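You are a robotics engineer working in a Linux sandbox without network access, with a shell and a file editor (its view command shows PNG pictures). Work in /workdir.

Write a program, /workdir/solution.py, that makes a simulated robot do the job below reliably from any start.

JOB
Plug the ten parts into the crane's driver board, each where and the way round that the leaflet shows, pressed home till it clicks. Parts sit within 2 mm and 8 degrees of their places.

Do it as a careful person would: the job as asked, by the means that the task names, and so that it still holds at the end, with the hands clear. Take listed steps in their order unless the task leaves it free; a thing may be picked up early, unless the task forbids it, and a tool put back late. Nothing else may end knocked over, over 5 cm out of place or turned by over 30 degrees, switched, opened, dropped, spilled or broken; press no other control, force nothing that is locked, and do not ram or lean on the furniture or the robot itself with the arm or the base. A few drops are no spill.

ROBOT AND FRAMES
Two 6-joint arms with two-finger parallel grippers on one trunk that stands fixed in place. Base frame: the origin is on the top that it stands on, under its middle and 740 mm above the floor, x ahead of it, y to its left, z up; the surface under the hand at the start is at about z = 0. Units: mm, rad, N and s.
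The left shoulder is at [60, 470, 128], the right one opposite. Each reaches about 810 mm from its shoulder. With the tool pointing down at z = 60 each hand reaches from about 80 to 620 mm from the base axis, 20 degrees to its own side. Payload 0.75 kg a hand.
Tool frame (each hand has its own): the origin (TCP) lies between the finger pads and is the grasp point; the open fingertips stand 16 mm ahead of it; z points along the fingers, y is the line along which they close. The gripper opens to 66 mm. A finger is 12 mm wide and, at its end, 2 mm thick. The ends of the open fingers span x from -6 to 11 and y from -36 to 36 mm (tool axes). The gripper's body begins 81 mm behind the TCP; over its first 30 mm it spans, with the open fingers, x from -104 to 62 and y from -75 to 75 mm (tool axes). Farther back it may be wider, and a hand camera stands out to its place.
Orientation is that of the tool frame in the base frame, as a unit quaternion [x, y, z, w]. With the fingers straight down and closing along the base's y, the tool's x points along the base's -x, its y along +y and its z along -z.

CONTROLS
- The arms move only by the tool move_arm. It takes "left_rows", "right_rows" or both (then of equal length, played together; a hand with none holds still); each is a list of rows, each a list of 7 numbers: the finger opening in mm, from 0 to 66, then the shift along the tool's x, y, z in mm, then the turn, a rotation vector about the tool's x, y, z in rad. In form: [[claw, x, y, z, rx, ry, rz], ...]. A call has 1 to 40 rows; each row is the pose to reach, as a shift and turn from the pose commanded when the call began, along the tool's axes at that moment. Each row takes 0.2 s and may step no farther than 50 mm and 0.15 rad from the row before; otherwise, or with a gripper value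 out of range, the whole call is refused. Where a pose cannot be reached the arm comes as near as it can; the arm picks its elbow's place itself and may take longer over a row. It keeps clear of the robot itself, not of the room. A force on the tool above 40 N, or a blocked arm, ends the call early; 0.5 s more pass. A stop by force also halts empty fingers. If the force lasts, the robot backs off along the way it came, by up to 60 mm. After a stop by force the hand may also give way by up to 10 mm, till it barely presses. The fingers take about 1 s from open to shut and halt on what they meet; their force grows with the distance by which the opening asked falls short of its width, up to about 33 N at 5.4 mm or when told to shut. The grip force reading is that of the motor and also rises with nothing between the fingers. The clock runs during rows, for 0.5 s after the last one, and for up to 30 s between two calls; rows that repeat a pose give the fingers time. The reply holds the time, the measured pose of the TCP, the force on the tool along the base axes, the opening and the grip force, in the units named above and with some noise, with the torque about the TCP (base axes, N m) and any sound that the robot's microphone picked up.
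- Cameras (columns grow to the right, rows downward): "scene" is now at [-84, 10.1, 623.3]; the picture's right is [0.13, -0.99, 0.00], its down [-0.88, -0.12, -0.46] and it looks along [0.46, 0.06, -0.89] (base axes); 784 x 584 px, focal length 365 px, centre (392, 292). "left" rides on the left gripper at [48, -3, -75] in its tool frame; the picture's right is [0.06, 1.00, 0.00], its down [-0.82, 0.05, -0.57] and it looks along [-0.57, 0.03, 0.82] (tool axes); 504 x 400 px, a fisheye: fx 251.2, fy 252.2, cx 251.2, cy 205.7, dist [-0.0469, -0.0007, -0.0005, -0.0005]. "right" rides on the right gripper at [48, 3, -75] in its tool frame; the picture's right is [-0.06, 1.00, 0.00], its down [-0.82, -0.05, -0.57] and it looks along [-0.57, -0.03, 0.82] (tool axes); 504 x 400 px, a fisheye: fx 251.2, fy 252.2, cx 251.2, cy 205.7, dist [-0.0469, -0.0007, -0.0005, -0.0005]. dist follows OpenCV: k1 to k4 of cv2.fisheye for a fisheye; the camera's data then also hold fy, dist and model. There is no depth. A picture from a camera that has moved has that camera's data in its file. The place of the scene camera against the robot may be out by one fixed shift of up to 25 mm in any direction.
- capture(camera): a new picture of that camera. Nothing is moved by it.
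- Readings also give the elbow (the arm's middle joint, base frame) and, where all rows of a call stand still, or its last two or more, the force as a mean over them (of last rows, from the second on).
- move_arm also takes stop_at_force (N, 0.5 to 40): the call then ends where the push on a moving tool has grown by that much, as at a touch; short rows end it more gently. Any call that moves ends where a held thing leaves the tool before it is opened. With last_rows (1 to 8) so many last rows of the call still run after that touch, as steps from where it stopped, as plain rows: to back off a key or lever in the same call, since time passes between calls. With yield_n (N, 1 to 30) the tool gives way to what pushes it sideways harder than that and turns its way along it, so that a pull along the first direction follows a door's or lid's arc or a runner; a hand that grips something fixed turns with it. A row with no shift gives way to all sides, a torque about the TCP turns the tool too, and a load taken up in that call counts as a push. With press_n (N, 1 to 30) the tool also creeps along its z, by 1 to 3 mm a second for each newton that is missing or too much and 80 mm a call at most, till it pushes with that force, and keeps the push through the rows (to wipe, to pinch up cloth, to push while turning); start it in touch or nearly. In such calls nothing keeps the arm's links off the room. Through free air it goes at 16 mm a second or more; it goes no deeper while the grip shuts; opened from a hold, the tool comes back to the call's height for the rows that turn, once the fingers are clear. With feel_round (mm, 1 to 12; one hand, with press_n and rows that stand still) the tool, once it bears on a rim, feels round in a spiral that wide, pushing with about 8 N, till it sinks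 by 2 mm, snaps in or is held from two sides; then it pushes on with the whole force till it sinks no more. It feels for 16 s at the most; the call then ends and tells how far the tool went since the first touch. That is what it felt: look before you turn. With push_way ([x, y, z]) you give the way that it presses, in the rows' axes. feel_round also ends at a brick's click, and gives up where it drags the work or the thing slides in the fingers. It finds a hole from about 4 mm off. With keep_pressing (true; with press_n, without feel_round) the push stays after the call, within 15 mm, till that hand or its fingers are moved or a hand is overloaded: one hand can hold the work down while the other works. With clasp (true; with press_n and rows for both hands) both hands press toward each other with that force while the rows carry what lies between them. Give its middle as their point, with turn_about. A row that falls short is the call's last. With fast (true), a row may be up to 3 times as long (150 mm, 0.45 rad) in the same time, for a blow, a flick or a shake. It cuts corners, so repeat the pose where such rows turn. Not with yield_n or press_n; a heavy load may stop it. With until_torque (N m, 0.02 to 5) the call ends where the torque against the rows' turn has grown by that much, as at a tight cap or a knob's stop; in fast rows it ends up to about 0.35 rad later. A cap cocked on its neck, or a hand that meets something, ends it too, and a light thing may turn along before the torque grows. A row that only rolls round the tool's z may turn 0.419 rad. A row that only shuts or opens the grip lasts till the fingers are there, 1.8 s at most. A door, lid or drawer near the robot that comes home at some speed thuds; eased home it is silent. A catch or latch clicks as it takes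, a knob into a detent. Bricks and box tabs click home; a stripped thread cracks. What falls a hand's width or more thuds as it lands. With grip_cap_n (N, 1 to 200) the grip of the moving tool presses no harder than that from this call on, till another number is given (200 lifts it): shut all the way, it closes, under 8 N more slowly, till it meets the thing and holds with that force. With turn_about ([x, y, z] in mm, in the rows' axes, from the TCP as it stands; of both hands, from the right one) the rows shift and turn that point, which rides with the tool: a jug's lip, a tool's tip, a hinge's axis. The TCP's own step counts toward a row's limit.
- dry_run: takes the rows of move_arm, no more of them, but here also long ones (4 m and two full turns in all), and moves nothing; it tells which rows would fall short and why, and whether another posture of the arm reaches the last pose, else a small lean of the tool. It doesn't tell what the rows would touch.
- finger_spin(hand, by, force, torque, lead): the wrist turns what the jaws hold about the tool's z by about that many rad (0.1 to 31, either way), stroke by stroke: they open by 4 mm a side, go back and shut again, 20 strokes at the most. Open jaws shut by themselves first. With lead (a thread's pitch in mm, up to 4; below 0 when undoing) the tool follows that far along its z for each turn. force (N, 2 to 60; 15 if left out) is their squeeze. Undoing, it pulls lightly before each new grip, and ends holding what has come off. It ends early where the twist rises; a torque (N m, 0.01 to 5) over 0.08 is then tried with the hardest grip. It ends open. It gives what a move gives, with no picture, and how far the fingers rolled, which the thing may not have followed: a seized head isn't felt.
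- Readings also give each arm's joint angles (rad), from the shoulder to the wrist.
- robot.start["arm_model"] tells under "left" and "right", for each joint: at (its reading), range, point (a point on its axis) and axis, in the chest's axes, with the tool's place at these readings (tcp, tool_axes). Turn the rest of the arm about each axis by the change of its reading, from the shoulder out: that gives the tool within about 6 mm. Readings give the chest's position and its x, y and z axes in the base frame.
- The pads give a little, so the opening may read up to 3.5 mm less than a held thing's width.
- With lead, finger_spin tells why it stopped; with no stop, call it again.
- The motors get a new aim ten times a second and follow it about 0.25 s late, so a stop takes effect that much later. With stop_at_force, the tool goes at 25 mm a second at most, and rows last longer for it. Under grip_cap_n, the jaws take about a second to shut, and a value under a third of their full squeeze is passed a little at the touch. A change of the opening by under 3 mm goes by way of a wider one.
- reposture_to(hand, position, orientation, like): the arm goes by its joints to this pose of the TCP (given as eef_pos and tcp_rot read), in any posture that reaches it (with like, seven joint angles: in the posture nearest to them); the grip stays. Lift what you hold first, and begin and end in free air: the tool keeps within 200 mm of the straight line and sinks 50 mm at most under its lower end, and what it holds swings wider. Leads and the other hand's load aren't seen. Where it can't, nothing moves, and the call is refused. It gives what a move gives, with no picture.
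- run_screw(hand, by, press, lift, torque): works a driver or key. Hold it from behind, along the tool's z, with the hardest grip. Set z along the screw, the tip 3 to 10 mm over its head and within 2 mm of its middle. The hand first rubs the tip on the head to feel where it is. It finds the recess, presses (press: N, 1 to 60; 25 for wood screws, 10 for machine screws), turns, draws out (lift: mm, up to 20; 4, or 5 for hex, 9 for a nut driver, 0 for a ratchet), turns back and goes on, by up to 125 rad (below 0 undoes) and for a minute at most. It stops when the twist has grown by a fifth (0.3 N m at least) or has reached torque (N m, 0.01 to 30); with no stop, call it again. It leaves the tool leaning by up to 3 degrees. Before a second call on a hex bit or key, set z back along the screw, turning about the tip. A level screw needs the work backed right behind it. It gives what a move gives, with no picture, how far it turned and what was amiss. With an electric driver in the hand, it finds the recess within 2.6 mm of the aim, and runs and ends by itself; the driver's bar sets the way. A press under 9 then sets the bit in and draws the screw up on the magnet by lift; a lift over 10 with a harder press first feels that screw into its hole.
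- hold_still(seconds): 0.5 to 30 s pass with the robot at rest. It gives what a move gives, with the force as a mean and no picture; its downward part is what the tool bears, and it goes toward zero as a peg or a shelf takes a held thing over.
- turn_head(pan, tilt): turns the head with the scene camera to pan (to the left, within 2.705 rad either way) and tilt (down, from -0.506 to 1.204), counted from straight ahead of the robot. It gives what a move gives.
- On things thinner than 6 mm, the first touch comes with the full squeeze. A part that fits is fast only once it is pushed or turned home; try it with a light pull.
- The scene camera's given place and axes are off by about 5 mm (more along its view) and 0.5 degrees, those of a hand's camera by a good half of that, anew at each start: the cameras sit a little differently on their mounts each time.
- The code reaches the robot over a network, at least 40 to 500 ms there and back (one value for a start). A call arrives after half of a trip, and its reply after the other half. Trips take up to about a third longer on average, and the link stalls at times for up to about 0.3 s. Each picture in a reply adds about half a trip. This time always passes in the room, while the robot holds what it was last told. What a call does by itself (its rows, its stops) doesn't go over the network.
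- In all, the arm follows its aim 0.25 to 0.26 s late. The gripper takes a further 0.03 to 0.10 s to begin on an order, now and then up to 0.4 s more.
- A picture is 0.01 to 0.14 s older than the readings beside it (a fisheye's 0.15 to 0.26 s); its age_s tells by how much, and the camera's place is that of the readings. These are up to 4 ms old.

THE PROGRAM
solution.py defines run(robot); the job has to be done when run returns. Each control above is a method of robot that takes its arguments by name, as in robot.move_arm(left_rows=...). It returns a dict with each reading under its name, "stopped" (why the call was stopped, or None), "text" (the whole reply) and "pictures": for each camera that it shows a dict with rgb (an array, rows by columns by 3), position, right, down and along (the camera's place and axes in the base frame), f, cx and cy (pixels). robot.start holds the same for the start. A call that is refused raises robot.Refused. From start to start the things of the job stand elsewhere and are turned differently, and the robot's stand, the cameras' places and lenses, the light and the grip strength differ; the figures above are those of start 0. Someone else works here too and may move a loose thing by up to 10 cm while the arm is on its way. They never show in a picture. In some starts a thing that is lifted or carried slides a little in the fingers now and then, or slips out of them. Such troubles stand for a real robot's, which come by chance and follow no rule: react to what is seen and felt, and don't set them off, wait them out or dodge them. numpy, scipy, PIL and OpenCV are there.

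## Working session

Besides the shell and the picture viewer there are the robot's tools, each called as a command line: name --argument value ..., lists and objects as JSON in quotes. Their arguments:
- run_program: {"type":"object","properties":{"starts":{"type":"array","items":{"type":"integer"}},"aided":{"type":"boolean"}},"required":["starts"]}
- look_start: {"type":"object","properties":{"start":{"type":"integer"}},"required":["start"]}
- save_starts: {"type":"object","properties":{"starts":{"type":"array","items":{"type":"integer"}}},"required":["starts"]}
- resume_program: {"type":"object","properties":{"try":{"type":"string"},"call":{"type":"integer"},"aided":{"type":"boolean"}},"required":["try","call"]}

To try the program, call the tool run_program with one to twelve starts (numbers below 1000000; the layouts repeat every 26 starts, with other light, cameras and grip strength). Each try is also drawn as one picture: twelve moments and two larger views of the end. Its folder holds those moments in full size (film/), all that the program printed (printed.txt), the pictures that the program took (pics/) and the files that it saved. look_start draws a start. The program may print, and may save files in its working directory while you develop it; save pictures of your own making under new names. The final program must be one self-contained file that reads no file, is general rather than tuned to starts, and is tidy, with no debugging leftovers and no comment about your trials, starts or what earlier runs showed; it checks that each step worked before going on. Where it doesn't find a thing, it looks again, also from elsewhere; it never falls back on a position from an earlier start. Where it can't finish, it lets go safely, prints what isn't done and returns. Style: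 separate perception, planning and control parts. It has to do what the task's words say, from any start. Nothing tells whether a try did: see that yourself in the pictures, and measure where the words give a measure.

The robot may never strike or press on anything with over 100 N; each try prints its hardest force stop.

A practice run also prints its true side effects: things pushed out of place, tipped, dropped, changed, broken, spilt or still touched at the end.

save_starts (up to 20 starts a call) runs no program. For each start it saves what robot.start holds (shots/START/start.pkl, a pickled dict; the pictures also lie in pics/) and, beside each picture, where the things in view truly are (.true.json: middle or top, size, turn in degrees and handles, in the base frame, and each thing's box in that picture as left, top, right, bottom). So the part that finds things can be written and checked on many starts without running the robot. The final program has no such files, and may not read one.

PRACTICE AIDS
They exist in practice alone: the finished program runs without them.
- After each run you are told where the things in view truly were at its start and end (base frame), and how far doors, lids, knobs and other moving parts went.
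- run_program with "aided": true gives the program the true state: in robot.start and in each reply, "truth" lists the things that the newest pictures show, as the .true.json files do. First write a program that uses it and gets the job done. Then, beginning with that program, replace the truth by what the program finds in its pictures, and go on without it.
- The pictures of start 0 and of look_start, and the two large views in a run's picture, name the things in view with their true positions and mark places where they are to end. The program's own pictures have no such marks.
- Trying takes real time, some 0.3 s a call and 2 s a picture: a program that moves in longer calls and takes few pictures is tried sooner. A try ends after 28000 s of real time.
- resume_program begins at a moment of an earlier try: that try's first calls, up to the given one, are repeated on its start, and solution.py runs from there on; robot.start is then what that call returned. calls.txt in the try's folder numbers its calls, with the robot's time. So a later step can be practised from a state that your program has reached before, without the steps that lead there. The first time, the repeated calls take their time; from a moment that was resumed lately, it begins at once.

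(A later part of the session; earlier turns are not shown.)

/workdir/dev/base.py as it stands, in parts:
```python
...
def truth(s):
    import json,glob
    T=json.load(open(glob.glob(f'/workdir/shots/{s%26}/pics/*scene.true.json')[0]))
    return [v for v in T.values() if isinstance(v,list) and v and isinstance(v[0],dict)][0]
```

```bash
cd /workdir && cat src/20_picture.py src/21_table.py src/25_bench.py
```

```text
# ======================================================================================
# Perception
# ======================================================================================

def chroma(rgb):
    """The logarithms of red over green and of green over blue."""
    return -np.diff(np.log(np.asarray(rgb, np.float32) + 4))


class Picture:
    """One picture with its lens. `pose` is the best known pose of the camera."""

    def __init__(self, data, gains=1.0):
        self.rgb = np.rint(data["rgb"] * gains).astype(np.uint8)
        self.burnt = data["rgb"][..., 0] > 247
        self.focal = np.array([data["f"], data.get("fy", data["f"])])
        self.centre = np.array([data["cx"], data["cy"]])
        self.bend = np.r_[np.array(data["dist"])[::-1], 1] if data.get("model") == "fisheye" else None
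        axes = np.array([data["right"], data["down"], data["along"]]).T
        self.read_pose = pose(rot(rotvec(axes)), data["position"])
        self.pose = self.read_pose
        self.hidden = np.zeros(self.rgb.shape[:2], np.uint8)  # where the own fingers are

    def pixels(self, points):
        """Where points in the camera's frame show."""
        if self.bend is None:
            return points[..., :2] / np.maximum(points[..., 2:], 1e-3) * self.focal + self.centre
        off_axis = norm(points[..., :2]) + 1e-9
        angle = np.arctan2(off_axis, points[..., 2])
        scale = angle * np.polyval(self.bend, np.minimum(angle, 1.5) ** 2) / off_axis
        return points[..., :2] * scale[..., None] * self.focal + self.centre

    def rays(self, pixels):
        """The directions of pixels in the camera's frame."""
        flat = (np.asarray(pixels, float) - self.centre) / self.focal
        radius = norm(flat)
        angle = np.arctan(radius)
        if self.bend is not None:
            for _ in range(7):
                angle = radius / np.polyval(self.bend, angle ** 2)
        return np.concatenate([unit(flat) * np.sin(angle)[..., None], np.cos(angle)[..., None]], -1)

    def on_level(self, pixels, height):
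        """Where the rays of pixels meet the level plane at that height."""
        rays = self.rays(pixels) @ self.pose[:3, :3].T
        return self.pose[:3, 3] + rays * (height - self.pose[2, 3]) / np.minimum(rays[..., 2:], -1e-3)

    def shows(self, pixels, border=2):
        """Which pixels lie inside the picture's frame and circle, and clear of the fingers."""
        size = np.array(self.rgb.shape[1::-1])
        inside = np.all((pixels > border) & (pixels < size - 1 - border), -1)
        if self.bend is not None:
            inside &= norm((pixels - self.centre) / self.focal) < 0.97
        at = np.clip(np.rint(pixels), 0, size - 1).astype(int)
        return inside & (self.hidden[at[..., 1], at[..., 0]] == 0)

    def motion(self, thing_in_camera, points):
        """Pixels of a thing's points, and how they move with a nudge of the thing (n x 2 x 6)."""
        seen = apply(thing_in_camera, points)
        pixels = self.pixels(seen)
        slide = (self.pixels(seen[:, None] + 0.01 * thing_in_camera[:3, :3].T) - pixels[:, None]) * 100
        slide = slide.transpose(0, 2, 1)
        return pixels, np.concatenate([slide, np.cross(points[:, None], slide)], 2)


def sample(image, pixels, how=cv2.INTER_LINEAR):
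    """Image values at an (n x m x 2) array of pixels."""
    return cv2.remap(image, pixels.astype(np.float32), None, how, borderMode=cv2.BORDER_REPLICATE)


def white_balance(data):
    """The gains that take a camera's colour cast out, going by the wood that it shows."""
    picture = Picture(data)
    table = np.stack(np.meshgrid(np.arange(70, 640, 5), np.arange(-420, 260, 5), [0]), -1)[:, :, 0]
    pixels = picture.pixels(apply(invert(picture.pose), table))
    rgb = sample(cv2.blur(picture.rgb, (3, 3)), pixels)[picture.shows(pixels)]
    casts = chroma(rgb[(rgb.max(1) < 248) & (rgb[:, 1] > 70)]) - WOOD_CHROMA
    casts = casts[norm(casts) < 0.25]
    cast = np.zeros(2)
    if len(casts) > 300:
        cast = np.median(casts[casts[:, 1] > np.percentile(casts[:, 1], 85) - 0.15], axis=0)
    gains = np.exp([-cast[0], 0, cast[1]])
    return gains / gains.max()


# ---- The table as a whole --------------------------------------------------------------

def tint(rgb):
    """Red less green and green less blue, as shares of the brightness."""
    rgb = np.asarray(rgb, np.float32)
    return -np.diff(rgb) / (rgb.max(-1, keepdims=True) + 8)


def ramp(values, zero, one):
    return np.clip((values - zero) / (one - zero), 0, 1)


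def disc(diameter):
    return cv2.getStructuringElement(cv2.MORPH_ELLIPSE, (int(diameter) | 1,) * 2)


def opened(mask, diameter):
    return cv2.morphologyEx(mask.astype(np.uint8), cv2.MORPH_OPEN, disc(diameter)) > 0


def grown(mask, diameter):
    return cv2.dilate(mask.astype(np.uint8), disc(diameter)) > 0


def patches(mask, least=1):
    """The connected patches of a mask with at least so many cells, the largest first."""
    _, labels, stats, _ = cv2.connectedComponentsWithStats(mask.astype(np.uint8))
    sizes = stats[1:, cv2.CC_STAT_AREA]
    return (labels == label + 1 for label in np.argsort(-sizes) if sizes[label] >= least)


class TableView:
    """A picture flattened onto the table: what is wood, what is mat, and what lies on them."""

    CELL = 2.0
    HUES = {  # per kind: the middle and half width of its hue in degrees, least saturation, area
        PROCESSOR: (220, 22, 0.2, 650), AMPLIFIER: (0, 16, 0.3, 170), DISPLAY: (282, 28, 0.17, 400),
        FUSE: (53, 11, 0.15, 250), SHORT_PLUG: (120, 42, 0.18, 250), LONG_PLUG: (120, 42, 0.18, 400),
        RELAY: (24, 11, 0.5, 700)}

    def __init__(self, picture, low=(-30, -560), high=(730, 560), height=8.0):
        xs, ys = (np.arange(a, b, self.CELL) for a, b in zip(low, high))
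        self.picture = picture
        self.places = np.stack(np.broadcast_arrays(xs[:, None], ys[None], height), -1)
        pixels = picture.pixels(apply(invert(picture.pose), self.places))
        self.seen = picture.shows(pixels)
        self.rgb = sample(cv2.GaussianBlur(picture.rgb, (0, 0), 0.6), pixels)
        self.hue, self.saturation, value = cv2.split(cv2.cvtColor(self.rgb.astype(np.float32), cv2.COLOR_RGB2HSV))
        self.chroma = chroma(self.rgb)
        red, yellow = np.moveaxis(self.chroma, 2, 0)
        burnt = sample(picture.burnt.astype(np.float32), pixels) > 0.2
        wooden = self.seen & (np.abs(yellow - 0.38) < 0.22) & (red < 0.4) & ((red > 0.08) | burnt)
        self.light = value / (np.median(value[wooden]) if wooden.mean() > 0.05 else np.percentile(value, 75) + 1)
        self.wood = wooden & (self.light > 0.45)
        self.pale = self.seen & (np.abs(yellow - 0.04) < 0.12) & (np.abs(red - 0.15) < 0.25) & (self.light > 0.72)
        self.pink = self.seen & (np.abs(yellow - 0.04) < 0.12) & (np.abs(red - 0.27) < 0.12) & (self.light > 0.55)
        self.bulky = opened(~self.wood & ~self.pink & ~(self.pale & burnt), 50 / self.CELL)
        around = cv2.medianBlur(self.rgb, 35)
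        unlike_around = ramp(norm(self.chroma - chroma(around)), 0.04, 0.12)
        unlike_table = ramp(box_distance(self.chroma, np.array([0.2, 0.0]), np.array([0.28, 0.42])), 0.07, 0.14)
        self.odd = np.maximum(unlike_around * unlike_table, ramp(value / (around.max(2) + 1.0), 0.65, 0.5))
        self.odd *= self.seen & ~grown(self.bulky, 3)

    def covered_by(self, block, margin=0.0):
        frame, low, high = block
        return box_distance(apply(invert(frame), self.places)[..., :2], low[:2], high[:2]) < margin

    def behind(self, blocks, margin):
        """The cells that those boxes hide from the camera."""
        hidden = np.zeros(self.seen.size, bool)
        for frame, low, high in blocks:
            hidden |= hidden_by(apply(invert(frame), self.places.reshape(-1, 3)),
                                (invert(frame) @ self.picture.pose)[:3, 3], [low - margin], [high + margin])
        return hidden.reshape(self.seen.shape)

    def changed_since(self, earlier):
        """How much each cell has changed since an earlier picture of the same camera."""
        pixels = self.picture.pixels(apply(invert(self.picture.pose), self.places))
        before = sample(cv2.GaussianBlur(earlier.rgb, (0, 0), 0.6), pixels).astype(np.float32)
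        before *= np.median((self.rgb[self.wood] + 1.0) / (before[self.wood] + 1), axis=0)
        return ramp(norm(self.rgb - before), 18, 40) * self.seen

    def _area(self, share, spread):
        """The square mm of a map's cells round each cell."""
        return cv2.GaussianBlur(share.astype(np.float32), (0, 0), spread / self.CELL) * 2 * np.pi * spread ** 2

    def _coloured(self, kind):
        hue, half, least, _ = self.HUES[kind]
        return (ramp(np.abs((self.hue - hue + 180) % 360 - 180), half + 3, half - 3)
                * ramp(self.saturation, least, least + 0.12))

    def likeness(self, kind, odd):
        """For each cell how much it looks like the middle of such a part, from 0 to about 1."""
        def compact(share, full):
            spread = 0.35 * np.sqrt(full) + 2
            return np.tanh(2.5 * (self._area(odd * share, spread) - self._area(odd * share, 2.5 * spread) / 4) / full)

        def rivals(*kinds):
            return self._area(odd * sum(map(self._coloured, kinds)), 11) / 120

        dark = ramp(self.light, 0.6, 0.45) * ramp(self.saturation, 0.6, 0.45)
        if kind is KNOB:
            grey = ramp(self.saturation, 0.2, 0.12) * ramp(self.light, 0.35, 0.5) * ramp(self.light, 1.25, 1.0)
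            return compact(grey, 400) - rivals(PROCESSOR, AMPLIFIER, DISPLAY) - self._area(self.light < 0.35, 14) / 300
        likeness = compact(self._coloured(kind), self.HUES[kind][3])
        if kind in (SHORT_PLUG, LONG_PLUG):
            size = cv2.dilate(self._area(odd * self._coloured(kind), 18), disc(15))
            likeness *= 1 - 0.5 * (ramp(size, 200, 500) if kind is SHORT_PLUG else ramp(size, 500, 200))
        elif kind is AMPLIFIER:  # from below it is dark
            likeness = np.maximum(likeness, 0.6 * compact(dark, 350)) - rivals(DISPLAY, PROCESSOR, LONG_PLUG)
            likeness -= np.maximum(rivals(RELAY) - 0.5, 0) / 2
        elif kind is FUSE:  # the display has a yellow tab
            likeness -= rivals(DISPLAY)
        return likeness

    def sightings(self, kind, odd, least=0.15):
        """Places where such a part may lie, with their likeness, the likeliest first."""
        likeness = self.likeness(kind, odd)
        peaks = (likeness >= cv2.dilate(likeness, disc(24 / self.CELL))) & (likeness > least)
        return sorted(zip(self.places[peaks], likeness[peaks]), key=lambda sighting: -sighting[1])

    def _box_round(self, mask, height, inset=0.0):
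        centre, size, angle = cv2.minAreaRect(self.places[mask][:, :2].astype(np.float32))
        half = np.maximum(np.divide(size, 2) - inset, 2)
        return pose(rot(Z * angle * DEG), (*centre, 0)), np.r_[-half, 0], np.r_[half, height]

    def small_things(self, odd):
        """Boxes round the small things that stand out."""
        return [self._box_round(patch, 26, 2) for patch in patches(opened(odd > 0.6, 3), 110 / self.CELL ** 2)]

    def heap(self):
        """Boxes for the blue cloth, which is highest in its middle."""
        blue = opened((np.abs(self.hue - 208) < 22) & (self.saturation > 0.25), 22 / self.CELL)
        cloth = next(patches(blue, 5000 / self.CELL ** 2), blue & False)
        inside = cv2.distanceTransform(cloth.astype(np.uint8), cv2.DIST_L2, 3) * self.CELL
        some = np.s_[::12, ::12]
        return cloth, [(pose(shift=(*place[:2], 0)), np.array([-12, -12, 0]), np.array([12, 12, min(1.6 * depth, 90)]))
                       for place, depth in zip(self.places[some].reshape(-1, 3), inside[some].ravel()) if depth > 12]

    def mat(self):
        """The pose of the pink mat's top, or None."""
        for mask in (self.pink | self.pale, self.pink):
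            for patch in patches(opened(mask, 16 / self.CELL), 2 * MAT_HALF.prod() / self.CELL ** 2):
                frame, _, half = self._box_round(patch, 0)
                if np.abs(half[:2] - MAT_HALF).max() < 16:
                    return frame @ pose(rot(Z * 90 * DEG * (half[1] > half[0])), Z * MAT_TOP)
        return None

    def leaflet(self, elsewhere):
        """The cells that the leaflet hides, and the leaflet as a slab that leans back from its foot."""
        paper = grown(opened(self.pale & ~self.pink & ~elsewhere, 8 / self.CELL), 3)
        patch = next(patches(paper & (self.places[..., 0] > 380) & (self.places[..., 0] < 660)), paper)
        columns = np.flatnonzero(patch.any(0))
        foot = self.places[patch.argmax(0)[columns], columns, :2]
        if len(foot) < 100:
            return patch & False, []
        votes = []
        for yaw in np.arange(-15, 15.1, 0.5) * DEG:
            ahead, aside = (foot @ rot(Z * yaw)[:2, :2]).T
            on_line = np.abs(ahead - np.median(ahead)) < 3
            votes.append((on_line.sum(), yaw, np.median(ahead), aside[on_line].min(initial=0), aside[on_line].max(initial=0)))
        _, yaw, ahead, right, left = max(votes)
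        frame = pose(rot(Z * yaw)) @ pose(shift=(ahead + 4, 0, 0))
        ahead, aside, _ = np.moveaxis(apply(invert(frame), self.places), 2, 0)
        spread = 1 + np.maximum(ahead, 0) / 900
        hidden = (ahead > -8) & (aside > right * spread - 8) & (aside < left * spread + 8)
        return hidden, [(frame @ pose(rot(Y * LEAFLET_LEAN)), np.array([0, right, 0]), np.array([40, left, 330]))]


# ---- What is known of the bench --------------------------------------------------------

class Bench:
    """The places of the board and of everything round it, kept up to date from pictures."""

    def __init__(self):
        self.board, self.mat, self.seated = None, None, []
        self.leaflet, self.heap, self.loose = [], [], []
        self.view, self.odd, self.open = None, None, None
        self.bare = None  # a picture with nothing loose on the board
        self.landmarks = []

    def add_landmark(self, seen, true):
        """Notes where a point of the last survey truly lies, to correct the scene camera."""
        picture = self.view.picture
        ray = unit(seen - picture.pose[:3, 3])
        across = EYE - np.outer(ray, ray)
        self.landmarks.append((across, across @ (true - picture.read_pose[:3, 3])))

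    def _camera_shift(self):
        rows, values = zip((0.2 * EYE, 0 * Z), *self.landmarks)
        return np.linalg.lstsq(np.concatenate(rows), np.concatenate(values), rcond=None)[0]

    def survey(self, picture):
        """Takes in a picture from the scene camera, with both arms at rest."""
        picture.pose = shifted(picture.read_pose, self._camera_shift())
        self.view = view = TableView(picture)
        if self.board is None:
            return
        mat = view.mat()
        self.mat = self.mat if mat is None else mat
        behind, leaflet = view.leaflet(view.pink if self.mat is None else view.covered_by(self.mat_block(), 4))
        cloth, self.heap = view.heap()
        self.leaflet = leaflet or self.leaflet
        self.open = self.within_reach(view) & ~behind & ~grown(cloth, 5)
        self.bare = self.bare or picture
        on_board = view.behind([(self.board, *PLATE)], 10) & ~view.behind(self.in_base(self.seated_blocks()), 5)
        self.odd = np.maximum(view.odd * self.open, view.changed_since(self.bare) * on_board)
        self.loose = view.small_things(view.odd * self.open)

    def sightings(self, kind):
        """Where the last survey suggests such a part, the likeliest place first."""
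        eye, places = self.view.picture.pose[:3, 3], []
        for place, _ in self.view.sightings(kind, self.odd):
            higher = place + (eye - place) * BOARD_TOP / (eye - place)[2]
            places.append(higher if self.is_on_board(higher) else place)
        return places

    def within_reach(self, view):
        """The cells of a view, off the board, where a loose part may be sought."""
        x, y, _ = np.moveaxis(view.places, 2, 0)
        off_robot = (np.hypot(x, y) > 62) & (np.hypot(x - 60, np.abs(y) - 470) > 150)
        return ((x > 20) & (x < 690) & (np.abs(y) < 450) & off_robot
                & ~view.covered_by((self.board, *PLATE), 4) & ~view.behind(self.leaflet, 2))

    def is_on_board(self, place, half=PLATE[1][:2]):
        return np.all(np.abs(apply(invert(self.board), place)[:2]) < half)

    def mat_block(self):
        return self.mat, np.r_[-MAT_HALF, -MAT_TOP], np.r_[MAT_HALF, 0]

    def off_mat(self, places):
        """How far places are outside the mat."""
        if self.mat is None:
            return np.zeros(np.shape(places)[:-1])
        return box_distance(apply(invert(self.mat), places)[..., :2], -MAT_HALF, MAT_HALF)

    def floors(self, place):
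        """The heights that the floor has under and round a place, from the lowest."""
        heights = set()
        for point in place + rots(Z, np.arange(8) * 45 * DEG) @ (18 * X):
            if self.is_on_board(point, BOARD_HALF):
                heights |= {BOARD_TOP, BOARD_TOP + 7}
            elif self.is_on_board(point):
                heights |= {BOARD_TOP + PLATE[1][2]}
            else:
                heights |= {0, MAT_TOP} if self.mat is None else {MAT_TOP * (self.off_mat(point) < 0)}
        return sorted(heights)

    def in_base(self, blocks_on_board):
        return [(self.board @ frame, low, high) for frame, low, high in blocks_on_board]

    def seated_blocks(self):
        return [socket.kind.block(socket.seat()) for socket in self.seated]

    def board_blocks(self):
        """What stands on the board, in the board's frame."""
        return [socket.block() for socket in SOCKETS] + self.seated_blocks()

    def fixed_blocks(self):
        slabs = [(np.eye(4), *PLATE), (np.eye(4), np.r_[-BOARD_HALF, PLATE[1][2]], np.r_[BOARD_HALF, 0])]
        return self.in_base(slabs + self.board_blocks()) + self.leaflet + ROBOT_BLOCKS

    def loose_blocks(self):
        return self.loose + self.heap + ([] if self.mat is None else [self.mat_block()])

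    def revise(self, place, neighbours):
        """Replaces the small things round a place by those seen from close by."""
        self.loose = [block for block in self.loose if norm((block[0][:3, 3] - place)[:2]) > 60] + neighbours

    def free_spots(self, count=14):
        """Level, plain and roomy points of the floor between the arms, each with its room."""
        view = self.view
        plain = cv2.medianBlur(((view.wood | view.pink | view.pale) & self.open).astype(np.uint8), 5) > 0
        plain |= np.abs(self.off_mat(view.places)) < 8
        plain &= self.open & ~opened(self.odd > 0.6, 3)
        room = cv2.distanceTransform(plain.astype(np.uint8), cv2.DIST_L2, 3) * view.CELL
        off = self.off_mat(view.places)
        if self.mat is not None:
            room = np.minimum(room, np.abs(off) + 12)
        x, y, _ = np.moveaxis(view.places, 2, 0)
        merit = np.where(room > 32, np.minimum(room, 60) - np.hypot(x - 270, 1.5 * (y - 20)) / 10, -np.inf)
        merit -= np.maximum(190 - np.hypot(x, y), 0) / 3
        spots = []
        while len(spots) < count and merit.max() > -np.inf:
            at = np.unravel_index(merit.argmax(), merit.shape)
            on_mat = off[at] < 0 if self.mat is not None else not view.wood[at]
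            spots.append((np.array([x[at], y[at], MAT_TOP * on_mat]), room[at]))
            merit[np.hypot(x - x[at], y - y[at]) < 55] = -np.inf
        return spots
```

```bash
cd /workdir && cat src/24_parts.py
```

```text
# ---- A part from close by --------------------------------------------------------------

TINT_BINS = 48
TINT_GRID = np.stack(np.meshgrid(*[np.linspace(-1, 1, 2 * TINT_BINS + 1)] * 2), -1)


def tint_density(tints, own):
    """How likely tints are on a surface of its own tint, which gloss may pale."""
    strength = norm(np.array(own))
    if strength < 0.1:
        return np.exp(-0.5 * (norm(tints - own) / 0.07) ** 2) * 12
    along = tints @ unit(np.array(own))
    across = tints @ unit(np.array([-own[1], own[0]]))
    paling = np.interp(along / strength, (0.1, 0.3, 0.6, 0.8, 1.25, 1.5), (0, 0.15, 0.5, 1, 1, 0))
    return np.exp(-0.5 * (across / 0.08) ** 2) * paling * 8


def edge_profiles(image, pixels, normals, reach):
    """Offsets along the normals, in half pixels, and the image's values there."""
    offsets = np.arange(-2 * reach - 4, 2 * reach + 5) / 2
    lines = pixels[:, None] + offsets[:, None] * normals[:, None]
    aside = normals[:, None, ::-1] * [0.7, -0.7]
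    return offsets, (sample(image, lines + aside) + sample(image, lines - aside)) / 2


def strongest_steps(offsets, steps, merit):
    """For each profile the offset, size and merit of the best local maximum of its steps."""
    peaks = (steps[:, 1:-1] >= steps[:, :-2]) & (steps[:, 1:-1] > steps[:, 2:])
    merit = merit[:, 1:-1] * peaks
    rows, best = np.arange(len(steps)), merit.argmax(1)
    fine = peak_offset(*(steps[rows, best + k] for k in range(3)))
    return offsets[best + 1] + fine / 2, steps[rows, best + 1], merit[rows, best]


class PartView:
    """The piece of a picture round one part, and how each pixel suits the part's looks.

    Poses are given in any frame in which `camera` is the camera's pose.
    """

    FINE = 3  # drawing cells per pixel

    def __init__(self, picture, camera, kind, near, slack=10):
        self.picture, self.kind, self.to_camera = picture, kind, invert(camera)
        middle = apply(self.to_camera, near)
        self.scale = picture.focal[0] / norm(middle)
        half = self.scale * (kind.shape.radius + slack) + 6
        size = np.array(picture.rgb.shape[1::-1])
        self.origin = np.clip(picture.pixels(middle) - half, 0, size - 16).astype(int)
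        end = np.clip(picture.pixels(middle) + half, self.origin + 16, size).astype(int)
        window = np.s_[self.origin[1]:end[1], self.origin[0]:end[0]]
        self.rgb = picture.rgb[window].astype(np.float32)
        self.open = picture.hidden[window] == 0
        self.suits = self._suits() * self.open
        self.grain = self._grain() * self.open if kind is KNOB else None
        self.body = (self.suits[BODY] + self.open) / 2
        self.layers = np.dstack([cv2.GaussianBlur(self.rgb, (0, 0), 0.5), self.body]).astype(np.float32)

    def _suits(self):
        soft = cv2.GaussianBlur(self.rgb, (0, 0), 0.7)
        tints, light = tint(soft), soft.max(2)
        rim = np.ones(light.shape, bool)
        inset = min(light.shape) // 7
        rim[inset:-inset, inset:-inset] = False
        twin = rim & (tint_density(tints, self.kind.tint) > 3.5)
        if self.kind is not KNOB and twin.sum() < 0.2 * rim.sum():
            rim &= ~grown(twin, 3)
        cells = np.rint((tints + 1) * TINT_BINS).astype(int)
        around = np.zeros(TINT_GRID.shape[:2], np.float32)
        np.add.at(around, (cells[rim][:, 1], cells[rim][:, 0]), TINT_BINS ** 2 / rim.sum())
        around = 0.9 * cv2.GaussianBlur(around, (0, 0), 1.2) + 0.1 * cv2.GaussianBlur(around, (0, 0), 3)
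        around = around[cells[..., 1], cells[..., 0]] + 0.15
        body, tab, grey = (1 - around / (around + tint_density(tints, own))
                           for own in (self.kind.tint, FUSE.tint, KNOB.tint))
        level = np.percentile(light[rim], 70)
        ripple = np.abs(light - cv2.medianBlur(light.astype(np.uint8), 7)) / (light + 30)
        busy = ramp(cv2.GaussianBlur(ripple, (0, 0), 1.5), 0.012, 0.05)
        if self.kind is KNOB:  # its bare metal mirrors the grey room above and, dimly, the floor
            dim = ramp(light / (cv2.morphologyEx(light, cv2.MORPH_CLOSE, disc(26 * self.scale)) + 1), 0.88, 0.7)
            grey = np.maximum(grey, dim * ramp(norm(tints - KNOB.tint), 0.14, 0.07))
            body, metal = np.maximum(grey, 0.55 * dim), 1.1 * np.maximum(grey, dim) - 0.45
            dark = ramp(light / (cv2.morphologyEx(light, cv2.MORPH_CLOSE, disc(9 * self.scale)) + 1), 0.9, 0.6)
            dark = 2.5 * dark - 0.8
        else:
            metal = 0.7 * np.maximum(grey, busy * (1 - body)) - 0.25
            dark = np.maximum(ramp(light / level, 0.55, 0.25), 0.7 * grey) * (1 - body)
        return np.array([0 * body, 2 * body - 1, metal, 1.1 * dark - 0.5, metal,
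                         1.3 * busy - 0.5, 2 * tab - 1], np.float32)

    def _grain(self):
        """How clearly fine stripes run at each pixel, as a complex number of twice their normal's angle."""
        light = cv2.GaussianBlur(self.rgb.mean(2), (0, 0), 0.6)
        down, right = np.gradient((light - cv2.medianBlur(np.rint(light).astype(np.uint8), 7)) / (light + 30))
        doubled = (right + 1j * down) ** 2
        doubled /= np.abs(doubled) + 0.013 ** 2
        return cv2.GaussianBlur(doubled.real, (0, 0), 1) + 1j * cv2.GaussianBlur(doubled.imag, (0, 0), 1)

    def _suits_at(self, part):
        """How each pixel suits each look, with any ribs running as they do in that pose."""
        if self.grain is None:
            return self.suits
        foot, head = self.picture.pixels(apply(self.to_camera @ part, [0 * Z, 10 * Z]))
        suits = self.suits.copy()
        suits[RIBS] -= 3 * np.real(self.grain * np.exp(-2j * heading(head - foot)))
        return suits

    def draw(self, part):
        """The look of each pixel if the part has that pose."""
        in_camera = self.to_camera @ part
        pieces = self.kind.shape.far_to_near(invert(in_camera)[:3, 3])
        corners = self.picture.pixels(apply(in_camera, np.concatenate([p.corners for p in pieces])))
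        corners = np.rint(((corners - self.origin) * self.FINE + self.FINE // 2) * 8).astype(np.int32)
        looks = np.zeros(np.multiply(self.open.shape, self.FINE), np.uint8)
        for piece in pieces:
            own, corners = corners[:len(piece.corners)], corners[len(piece.corners):]
            cv2.fillConvexPoly(looks, cv2.convexHull(own), piece.look, shift=3)
        return looks[self.FINE // 2::self.FINE, self.FINE // 2::self.FINE]

    def cover(self, part):
        """How well the looks of that pose suit the picture, in square mm."""
        return np.take_along_axis(self._suits_at(part), self.draw(part)[None], 0).sum() / self.scale ** 2

    def area(self, part):
        return (1 + np.sum((self.draw(part) != AIR) & self.open)) / self.scale ** 2

    def moved(self, part, pixels=(0, 0), rise=0.0):
        """The part so much higher, where it shows so many pixels aside."""
        camera, middle = invert(self.to_camera), self.kind.middle(part)
        ray = camera[:3, :3] @ self.picture.rays(self.picture.pixels(apply(self.to_camera, middle)) + pixels)
        return shifted(part, camera[:3, 3] + ray * (middle[2] + rise - camera[2, 3]) / ray[2] - middle)

    def slide(self, part):
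        """The part moved sideways, at its height, to where it suits best; and its cover there."""
        looks, suits = self.draw(part), self._suits_at(part)
        x, y, width, height = cv2.boundingRect(np.ascontiguousarray(looks))
        if width == 0:
            return part, -np.inf
        looks = looks[y:y + height, x:x + width]
        cover = sum(cv2.matchTemplate(suits[look], (looks == look).astype(np.float32), cv2.TM_CCORR)
                    for look in np.unique(looks) if look != AIR)
        _, best, _, at = cv2.minMaxLoc(cover)
        return self.moved(part, np.subtract(at, (x, y))), best / self.scale ** 2

    def edges(self, part, reach):
        """Seeks the part's edges in the picture.

        Returns how far each was found from its place (pixels), how that changes with a nudge of
        the part, a weight, and the clarity of the edge.
        """
        shape, in_camera = self.kind.shape, self.to_camera @ part
        index, front = shape.visible_edges(invert(in_camera)[:3, 3])
        pixels, motion = self.picture.motion(in_camera, shape.points[index])
        along = np.einsum("nij,nj->ni", motion[..., :3], shape.along[index])
        normals = unit(along[:, ::-1] * [1, -1])
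        rates = np.einsum("ni,nij->nj", normals, motion)
        widths = np.where(front, np.abs(np.einsum("nj,nfj->nf", rates[:, :3], shape.extents[index])), 99).min(1)
        local = pixels - self.origin
        sides = sample(np.ascontiguousarray(self.draw(part)), local[:, None] + [[-1.3], [1.3]] * normals[:, None],
                       cv2.INTER_NEAREST)
        crease = front.all(1)
        weight = np.where(crease, 0.7 * (widths > 3), np.where((widths > 0.7) & (widths < 3.5), 0.5, 1))
        weight *= np.where(np.isin(sides, (BODY, RIBS)).any(1), 1, 0.6 * ~crease) * (sides != PINS).all(1).clip(0.4)
        weight *= np.minimum(norm(along) / self.scale + 0.2, 1) * self.picture.shows(pixels)

        offsets, values = edge_profiles(self.layers, local, normals, reach)
        colour, body = values[..., :3], values[..., 3]
        steps = norm(colour[:, 4:-2] - colour[:, 2:-4])
        relative = steps / (colour[:, 3:-3].max(2) + 40)
        wanted = (sides == BODY) + 0.5 * (sides == RIBS)
        fitting = (1 - np.abs(body[:, :-6] - wanted[:, :1])) * (1 - np.abs(body[:, 6:] - wanted[:, 1:]))
        nearness = np.exp(-0.5 * (offsets[3:-3] / reach) ** 2)
        clarity = relative / (relative + 0.06) * (0.25 + 0.75 * np.sqrt(fitting.clip(0)))
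        miss, _, merit = strongest_steps(offsets[3:-3], steps, clarity * nearness)
        return miss, rates, weight, merit

    def score(self, part):
        """How well the pose explains the picture, by area and by edges, in square mm."""
        miss, _, weight, clarity = self.edges(part, 1.5)
        return self.cover(part) + 3 * np.sum(weight * (clarity * np.exp(-(miss / 0.9) ** 2) - 0.2))


def fit_part(views, part, pull, reaches=(5, 3, 2, 1.5)):
    """Refines a part's pose on its edges. `pull(pose)` gives residuals of what else is known."""
    for reach in reaches:
        miss, rates, weight, clarity = map(np.concatenate, zip(*(v.edges(part, reach) for v in views)))
        known = pull(part)
        known_rates = np.array([pull(part @ nudge(1e-4 * axis)) - known for axis in np.eye(6)]).T * 1e4
        damping = np.diag([0.3] * 3 + [6.0] * 3)
        step = np.zeros(6)
        for spread in (reach, reach / 2, reach / 3, reach / 4):
            trust = weight * clarity / np.hypot(1, (miss - rates @ step) / spread)
            step = np.linalg.lstsq(np.r_[rates * trust[:, None], known_rates, damping],
                                   np.r_[miss * trust, -known, np.zeros(6)], rcond=None)[0]
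        part = part @ nudge(step)
    return part


def resting(kind, guess, up, level):
    """The pull toward lying as high as the guess, and with that axis as there to within that angle."""
    return lambda part: np.r_[(part - guess)[:3, :3] @ up / level,
                              kind.middle(part - guess)[2] / (1.5 + 20 * level)]


def staying(kind, part, shifts, turns, axes=EYE):
    """The pull toward a pose, to within those shifts along and turns about the axes."""
    return lambda moved: np.r_[kind.middle(moved - part) @ axes / shifts,
                               rotvec(moved[:3, :3] @ part[:3, :3].T) @ axes / turns]


def mean_score(views, part):
    return np.mean([view.score(part) for view in views])


def certainty(views, part):
    """The score as a share of the part's area in the pictures."""
    return mean_score(views, part) / np.mean([view.area(part) for view in views])


def locate_part(views, near, floors):
    """The poses that a part resting or leaning on one of those floors may have, with their scores, best first."""
    def likeliest(ups, count):
        rough = [(*views[0].slide(kind.lying(up, yaw, np.r_[near[:2], floors[0]])), up) for up in ups
                 for yaw in np.arange(0, 360 / (kind.turns if abs(up[2]) == 1 else 1), 15) * DEG]
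        rough = [(views[0].moved(part, rise=floor - floors[0]), up) for floor in floors
                 for part, _, up in sorted(rough, key=lambda guess: -guess[1])[:50]]
        chosen = []
        for part, up in sorted(rough, key=lambda guess: -sum(view.cover(guess[0]) for view in views)):
            if len(chosen) < count * len(floors) and all(
                    kind.apart(part, other) > 25 * DEG or abs(kind.bottom(part) - kind.bottom(other)) > 4
                    for other, _ in chosen):
                chosen.append((part, up))
        return chosen

    def leaning(start, guess, up):
        part = fit_part(views, start, resting(kind, guess, up, 13 * DEG), (5, 4, 3, 2, 1.5))
        return 0.94 * mean_score(views, part), part

    kind, found = views[0].kind, []
    for guess, up in likeliest(kind.ups, 5):
        level = fit_part(views, guess, resting(kind, guess, up, 0.7 * DEG), (5, 3, 2))
        found += [(mean_score(views, level), level), leaning(level, guess, up)]
    found += [leaning(guess, guess, up) for guess, up in likeliest(kind.slants(), 3)]
    return sorted(found, key=lambda reading: -reading[0])


def identify_part(pictures, kind, near, floors):
    """A loose part's pose and views, and by what share that beats the best other reading."""
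    def readings(sort):
        views = [PartView(picture, picture.pose, sort, near, 12) for picture in pictures]
        return views, locate_part(views, near, floors)

    views, found = readings(kind)
    best, part = found[0]
    rivals = [score for score, other in found if kind.apart(part, other) > 35 * DEG]
    if kind in (SHORT_PLUG, LONG_PLUG):
        rivals.append(readings(LONG_PLUG if kind is SHORT_PLUG else SHORT_PLUG)[1][0][0])
    return part, views, (best - max(rivals, default=0)) / max(best, 1)


def relocate_part(picture, kind, part):
    """The pose of a part that should still lie as it did, and how certain that is."""
    view = PartView(picture, picture.pose, kind, kind.middle(part), 8)
    pull = staying(kind, part, (3, 3, 0.4), np.array([0.5, 0.5, 3]) * DEG)
    found = max((fit_part([view], start, pull) for start in (part, view.slide(part)[0])), key=view.score)
    return found, certainty([view], found)


def neighbours_of(views, part):
    """Boxes round the other small things near a part: what stands out in all its pictures."""
    kind, odd, own = views[0].kind, 1, True
    middle = kind.middle(part)
    for picture in (view.picture for view in views):
        table = TableView(picture, middle[:2] - 80, middle[:2] + 79, kind.bottom(part) + 5)
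        outline = picture.on_level(picture.pixels(apply(invert(picture.pose) @ part, kind.shape.corners)),
                                   table.places[0, 0, 2])
        cells = np.rint((outline - table.places[0, 0])[:, 1::-1] / table.CELL).astype(np.int32)
        behind = grown(cv2.fillConvexPoly(np.zeros(table.odd.shape, np.uint8), cv2.convexHull(cells), 1), 5)
        odd, own = np.minimum(odd, np.where(behind | ~table.seen, 1, table.odd)), own & (behind | ~table.seen)
    return table.small_things(odd * ~own)


def squared(kind, part):
    """The pose in the hand that a part takes as the fingers shut on it."""
    closing = max(np.r_[part[:3, :2].T, -part[:3, :2].T], key=lambda axis: axis[1])
    waist = apply(part, Z * kind.waist)
    return shifted(turned(part, swing(closing, Y), waist), -waist * Y)


def locate_held(picture, mount, kind, expected, carried):
    """The pose in the hand of a gripped part; None if it clearly sits another way round.

    A part that has been carried may have sunk in the fingers.
    """
    def reading(start, shifts, turn, handicap=0.0):
        pull = staying(kind, start, shifts, np.array([0.7, turn, 1]) * DEG, swing(Z, down))
        part = fit_part([view], start, pull)
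        return certainty([view], part) - handicap, part

    view = PartView(picture, mount, kind, kind.middle(expected), 9)
    down = unit(-(mount @ invert(picture.pose))[:3, 2] * (1, 0, 1))
    readings = [reading(expected, (0.5, 0.5, 0.3), 1) if carried else reading(expected, (1.5, 1, 0.6), 2)]
    readings += [reading(shifted(expected, down * drop), (0.15, 0.5, 3), 1, 0.025) for drop in (2, 5, 8) if carried]
    sure, held = max(readings, key=lambda option: option[0])
    others = [view.slide(turned(held, rot(Y * turn * DEG), kind.middle(held))) for turn in range(45, 316, 15)]
    otherwise = max(reading(shifted(part, kind.middle(held - part) * Y), (3, 1, 2), 6)[0]
                    for part, _ in sorted(others, key=lambda guess: -guess[1])[:4])
    trace("  readings", readings[0][0], sure, otherwise)  # dev
    return None if otherwise > max(sure + 0.28, 0.5) else held if sure > 0.1 else expected


def judge_seat(picture, kind, seat):
    """Whether a part looks as if it sits home in its seat, and whether it looks turned about."""
    def reading(way_round):
        pull = staying(kind, way_round, (0.5, 0.5, 3), np.array([3, 3, 2]) * DEG)
        return max((fit_part([view], shifted(way_round, Z * lift), pull) for lift in (0, 3, 6)), key=view.score)

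    view = PartView(picture, picture.pose, kind, kind.middle(seat), 8)
    part = reading(seat)
    sure = certainty([view], part)
    turned_about = kind.turns == 1 and certainty([view], reading(seat @ HALF_TURN)) > max(sure + 0.1, 0.3)
    trace("seat", (part - seat)[:3, 3], turn_angle(part, seat) / DEG, sure, certainty([view], reading(seat @ HALF_TURN)), part=part, kind=kind)  # dev
    return sure > 0.15 and abs((part - seat)[2, 3]) < 2.5 and turn_angle(part, seat) < 7 * DEG, turned_about
```

```bash
cd /workdir; W=220 ./tr 016_start4 37 90 all | head -90
```

```text
37 71s cal right 38 0.32
37 71s ===== CPU cpu 7
40 76s dry [91 -3.0 74] every row is in reach
43 81s dry [88 -37.9 79] every row is in reach
46 91s examine processor module left [70 -36.0 8.0] [71 -27.0 8.6] [-0.00 -0.00 1.00] 0.71 0.36
47 91s dry [70 -23.2 20.3] left hand would fall short: row 12 (row 12: the arm would meet the robot's body; short by 3.0 mm and
49 102s dry [70 -23.2 20.3] every row is in reach
50 102s dry [70 -23.2 65] every row is in reach
50 102s plan right [322 30.0 15.1] [-0.00 0.00 1.00] w 44 along [0.00 -0.26 -0.97] [-0.25 -0.07 -0.97]
51 102s dry [84 -37.5 80] every row is in reach
54 107s dry [78 -59 75] every row is in reach
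57 117s examine processor module right [69 -29.0 8.6] [70 -27.1 8.8] [0.00 0.00 1.00] 0.77 0.24
58 117s dry [69 -23.1 20.4] right hand would fall short: row 3, 4, 5, 6, 7, 8, 9, 10, 11, 12 (row 3: the arm would meet the robo
59 117s dry [72 -22.5 18.7] right hand would fall short: row 3, 4, 5, 6, 7, 8, 9, 10, 11, 12 (row 3: the arm would meet the robo
60 117s dry [70 -23.0 20.1] right hand would fall short: row 3, 4, 5, 6, 7, 8, 9, 10, 11, 12 (row 3: the arm would meet the robo
61 117s dry [66 -32.5 18.6] right hand would fall short: row 11, 12 (row 11: the arm would meet the robot's body; short by 2.0 m
62 117s dry [65 -30.7 20.0] right hand would fall short: row 7, 8, 9, 10, 11, 12 (row 7: the arm would meet the robot's body; sh
62 117s PRINT CPU: no hand can get at the processor module
67 130s dry [92 -2.94 74] every row is in reach
70 135s dry [88 -37.9 79] every row is in reach
73 145s examine processor module left [70 -36.0 8.0] [72 -27.1 8.7] [-0.00 0.00 1.00] 0.68 0.37
74 145s dry [70 -23.3 20.4] left hand would fall short: row 12 (row 12: the arm would meet the robot's body; short by 3.0 mm and
76 155s dry [70 -23.3 20.4] every row is in reach
77 155s dry [70 -23.3 65] every row is in reach
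78 155s dry [143 59 21.8] every row is in reach
79 155s dry [143 59 67] every row is in reach
79 155s plan right [144 62 9.1] [-0.00 0.00 1.00] w 44 along [0.00 -0.26 -0.97] [-0.25 -0.07 -0.97]
80 155s dry [84 -37.6 80] every row is in reach
83 160s dry [78 -61 75] every row is in reach
86 171s examine processor module right [70 -31.1 8.7] [70 -26.8 8.4] [-0.00 0.00 1.00] 0.74 0.24
87 171s dry [69 -22.9 20.0] right hand would fall short: row 3, 4, 5, 6, 7, 8, 9, 10, 11, 12 (row 3: the arm would meet the robo
88 171s dry [71 -22.3 18.3] right hand would fall short: row 3, 4, 5, 6, 7, 8, 9, 10, 11, 12 (row 3: the arm would meet the robo
89 171s dry [70 -22.7 19.7] right hand would fall short: row 4, 5, 6, 7, 8, 9, 10, 11, 12 (row 4: the arm would meet the robot's
90 171s dry [66 -32.3 18.2] right hand would fall short: row 11, 12 (row 11: the arm would meet the robot's body; short by 1.0 m
```

```bash
cd /workdir && cat dev/harness.py dev/plant.py dev/ed.py; ls dev
```

```text
"""dev wrapper: logging, trace.txt, checkpoints and resume"""
import sys; sys.path.insert(0,'/workdir/dev')
import base,pickle,os,time,glob,copy,traceback,numpy as np,sol
def fmt(x):
    if isinstance(x,np.ndarray): return '['+' '.join(fmt(float(v)) for v in x.ravel())+']'
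    if isinstance(x,(float,np.floating)): return ('%.2f' if abs(x)<3 else '%.1f' if abs(x)<50 else '%.0f')%x
    return str(x)
class Limit(BaseException): pass
def run(robot,only=None,resume=None,hook=None,limit=700,setup=None):
    robot=base.Log(robot); out=open('trace.txt','w'); ev=open('events.pkl','wb'); state=None; job=None; last={}
    if resume:
        S=[(pickle.load(open(f,'rb')),f) for f in glob.glob(f'/workdir/runs/{resume}*/state_*.pkl')]
        state,f=min(S,key=lambda s:abs(s[0]['t']-robot.start['time_s'])+np.abs(np.subtract(s[0]['pos'],robot.start['left_eef_pos'])).sum())
        robot.n=state['n']+1; robot.start=pickle.load(open(os.path.dirname(f)+'/start.pkl','rb')); print('resumed',f,file=out)
    pickle.dump(robot.start,open('start.pkl','wb'))
    put=robot._put; n0=robot.n
    def _put(n,k,r):
        for p in r.get('pictures',{}).values(): p['n']=robot.n
        if 'left_eef_pos' in r: last.update(r)
        if r.get('truth') and r.get('pictures'): last['tr']=r['truth']
        if n=='move_arm':
            x=' '.join(l for l in r['text'].split('\n') if not l.startswith(('left_','right_','left joints','right joints','time','chest','head','stops so far','heard: snap','heard: pop')))
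            if x.strip(): print('   !!',robot.n,x,file=out)
        put(n,k,r)
        if robot.n>n0+limit: raise Limit
    robot._put=_put
    init=sol.Picture.__init__
    def pinit(s,d,gains=1.0): init(s,d,gains); s.n=d.get('n')
    sol.Picture.__init__=pinit
    look=sol.Arm.look
    def plook(a):
        p=look(a); pickle.dump(dict(tag='look',n=p.n,side=a.side,pose=p.pose,mount=a.model.mount,w=a.width,gains=a.gains),ev); last['look']=p.n; return p
    sol.Arm.look=plook
    def trace(tag,*a,**k):
        print(robot.n-1,'%.0fs'%last.get('time_s',0),tag,*map(fmt,a),file=out,flush=True)
        if 'views' in k: k['kind']=k['views'][0].kind; k['views']=[v.picture.n for v in k['views']]
        if 'kind' in k: k['kind']=k['kind'].name
        pickle.dump(dict(tag=tag,n=robot.n-1,a=a,look=last.get('look'),**k),ev); ev.flush()
    def checkpoint(job,socket):
        b=job.bench; arms={}
        for s,a in job.arms.items():
            m=copy.copy(a.model); m.views=[]; arms[s]=dict(aim=a.aim,bias=a.bias,clicks=a.clicks,q=a.q,opening=a.opening,width=a.width,model=m)
        pickle.dump(dict(n=robot.n-1,t=last.get('time_s',0),pos=last.get('left_eef_pos',[0,0,0]),arms=arms,bench={k:v for k,v in vars(b).items() if k not in('view','odd','open','seated')},seated=[s.label for s in b.seated]),open(f'state_{robot.n-1}.pkl','wb'))
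        trace('=====',socket.label,'cpu',round(time.process_time()))
    def pr(*a): print(*a); trace('PRINT',*a)
    sol.print=pr
    sol.trace,sol.checkpoint,sol.skip=trace,checkpoint,lambda s:only is not None and s.label not in only
    if setup: exec(setup,vars(sol))
    job=sol.Job(robot)
    if state:
        for s,a in job.arms.items(): vars(a).update(state['arms'][s])
        vars(job.bench).update(state['bench']); job.bench.seated=[s for s in sol.SOCKETS if s.label in state['seated']]; job.station.get_ready=lambda:None
    try: hook(job) if hook else job.run()
    except Limit: print('call limit')
    except Exception: t=traceback.format_exc(); print(t[-700:]); print(t,file=out)
    trace('end','cpu',round(time.process_time())); print('seated',len(job.bench.seated),'cpu',round(time.process_time()))
"""replay planning: ./py dev/plant.py 'glob' [all]"""
from ev import *
import sol
class R: pass
def station(run,n):
    r=R(); r.start=pickle.load(open(f'/workdir/runs/{run}/start.pkl','rb')); S=Station(r)
    F=sorted(glob.glob(f'/workdir/runs/{run}/state_*.pkl'),key=lambda f:int(f.split('_')[-1][:-4])); st=pickle.load(open([f for f in F if int(f.split('_')[-1][:-4])<=n][-1],'rb'))
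    for s,a in S.arms.items(): vars(a).update(st['arms'][s])
    vars(S.bench).update(st['bench']); S.bench.seated=[s for s in SOCKETS if s.label in st['seated']]
    m=max(k for k,(d,_) in rawpics(run).items() if k<=n and d.get('model')!='fisheye'); p=pic(run,m); S.bench.survey(p); return S
if __name__=='__main__':
  cnt=[0]; ch=RoutePlanner._cheapest
  def c2(s,c): cnt[0]+=1; s.last=ch(s,c); return s.last
  RoutePlanner._cheapest=c2; T=[]
  for r in sorted(glob.glob('/workdir/runs/'+sys.argv[1])):
    run=r.split('/')[-1]; done=set()
    for e in events(run):
        if e['tag']=='=====': sock=[s for s in SOCKETS if s.label==e['a'][0]][0]
        if e['tag']=='examine': ex=e
        if (e['tag']=='PRINT' and 'no hand' in e['a'][0] or e['tag']=='plan' and len(sys.argv)>2) and sock.label not in done:
            done.add(sock.label); S=station(run,ex['n']); b=S.bench; k=sock.kind; P=[pic(run,n) for n in ex['views']]
            b.revise(k.middle(ex['part']),neighbours_of([PartView(p,p.pose,k,k.middle(ex['part'])) for p in P],ex['part']))
            t0=time.time(); cnt[0]=0
            pl=RoutePlanner(sock,b.board,{s:a.model for s,a in S.arms.items()},{s:Room(S.fixed_blocks(a)) for s,a in S.arms.items()},Room(b.loose_blocks()+ROBOT_BLOCKS),b.free_spots())
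            m=next(pl.first_moves(ex['part'],list(S.arms),[]),None); T.append(time.time()-t0)
            if len(sys.argv)<3 or m is None or cnt[0]>15: print(run,sock.label,cnt[0],'%.1fs'%T[-1],m and (m.side,k.middle(m.goal).round(),m.goal[2,:3].round()),pl.last[0] if len(pl.last)==2 else len(pl.last))
  print(len(T),np.mean(T))
import glob
def sub(f,a,b,n=1):
    f=glob.glob(f'/workdir/src/{f}*')[0]; s=open(f).read(); assert a in s,(f,a); open(f,'w').write(s.replace(a,b) if n==0 else s.replace(a,b,n))
def between(f,a,z,b):
    """replace from the start of a up to (not including) z; z=None: to the end"""
    f=glob.glob(f'/workdir/src/{f}*')[0]; s=open(f).read(); i=s.index(a); j=len(s) if z is None else s.index(z,i+1); open(f,'w').write(s[:i]+b+s[j:])
C10.pkl
C10b.pkl
F.pkl
G.pkl
K.pkl
__pycache__
ba_board.py
band.py
base.py
build.py
cal0.py
cal014.pkl
calls.py
calt.py
calv.py
crops.py
dims.py
ed.py
ev.py
exp.py
fitA.py
fitG.py
harness.py
heldt.py
knobs.py
knobt.py
mont.py
mos.py
obs_006_start10.pkl
obs_006_start14.pkl
obs_006_start5.pkl
obs_006_start7.pkl
parts0.py
plant.py
print.b64
rect.py
refit.py
sol.py
stats.py
survey_test.py
viz.py
wb.py
```

```bash
cd /workdir && python3 -c "
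import cv2,glob
a=cv2.imread('start0/pics/000_scene.png'); print(a.shape)
print(sorted(glob.glob('runs/016_start16/film/*')))
b=cv2.imread('shots/16/pics/000_scene.png')
cv2.imwrite('/tmp/a.png',cv2.resize(b[40:420,150:720],None,fx=2.5,fy=2.5,interpolation=cv2.INTER_CUBIC))
"; ./py - <<'E'
import sys; sys.path.insert(0,'/workdir/dev')
import base
for s in (16,42):
    for t in base.truth(s):
        if 'leaf' in t['name'] or 'relay' in t['name']: print(s,{k:v for k,v in t.items() if k!='box'})
E
```

```text
(584, 784, 3)
['runs/016_start16/film/00_0s.png', 'runs/016_start16/film/01_45s.png', 'runs/016_start16/film/02_78s.png', 'runs/016_start16/film/03_136s.png', 'runs/016_start16/film/04_188s.png', 'runs/016_start16/film/05_252s.png', 'runs/016_start16/film/06_331s.png', 'runs/016_start16/film/07_446s.png', 'runs/016_start16/film/08_558s.png', 'runs/016_start16/film/09_676s.png', 'runs/016_start16/film/10_714s.png', 'runs/016_start16/film/11_768s.png']
16 {'name': 'plug-in relay', 'centre': [436.0, -213.0, 14.0], 'size': [14.0, 28.0, 28.0], 'yaw': 127.0, 'tilt': 0, 'foot_top_z': [0.0, 28.0]}
16 {'name': 'plug-in relay', 'centre': [629.0, -107.0, 14.0], 'size': [14.0, 28.0, 28.0], 'yaw': -171.0, 'tilt': 0, 'foot_top_z': [0.0, 28.0]}
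16 {'name': 'leaflet', 'centre': [606.0, 164.0, 133.0], 'size': [420.0, 193.0, 265.0], 'yaw': -93.0, 'tilt': 0, 'foot_top_z': [0.0, 265.0]}
42 {'name': 'plug-in relay', 'centre': [436.0, -213.0, 14.0], 'size': [14.0, 28.0, 28.0], 'yaw': 127.0, 'tilt': 0, 'foot_top_z': [0.0, 28.0]}
42 {'name': 'plug-in relay', 'centre': [629.0, -107.0, 14.0], 'size': [14.0, 28.0, 28.0], 'yaw': -171.0, 'tilt': 0, 'foot_top_z': [0.0, 28.0]}
42 {'name': 'leaflet', 'centre': [606.0, 164.0, 133.0], 'size': [420.0, 193.0, 265.0], 'yaw': -93.0, 'tilt': 0, 'foot_top_z': [0.0, 265.0]}
```

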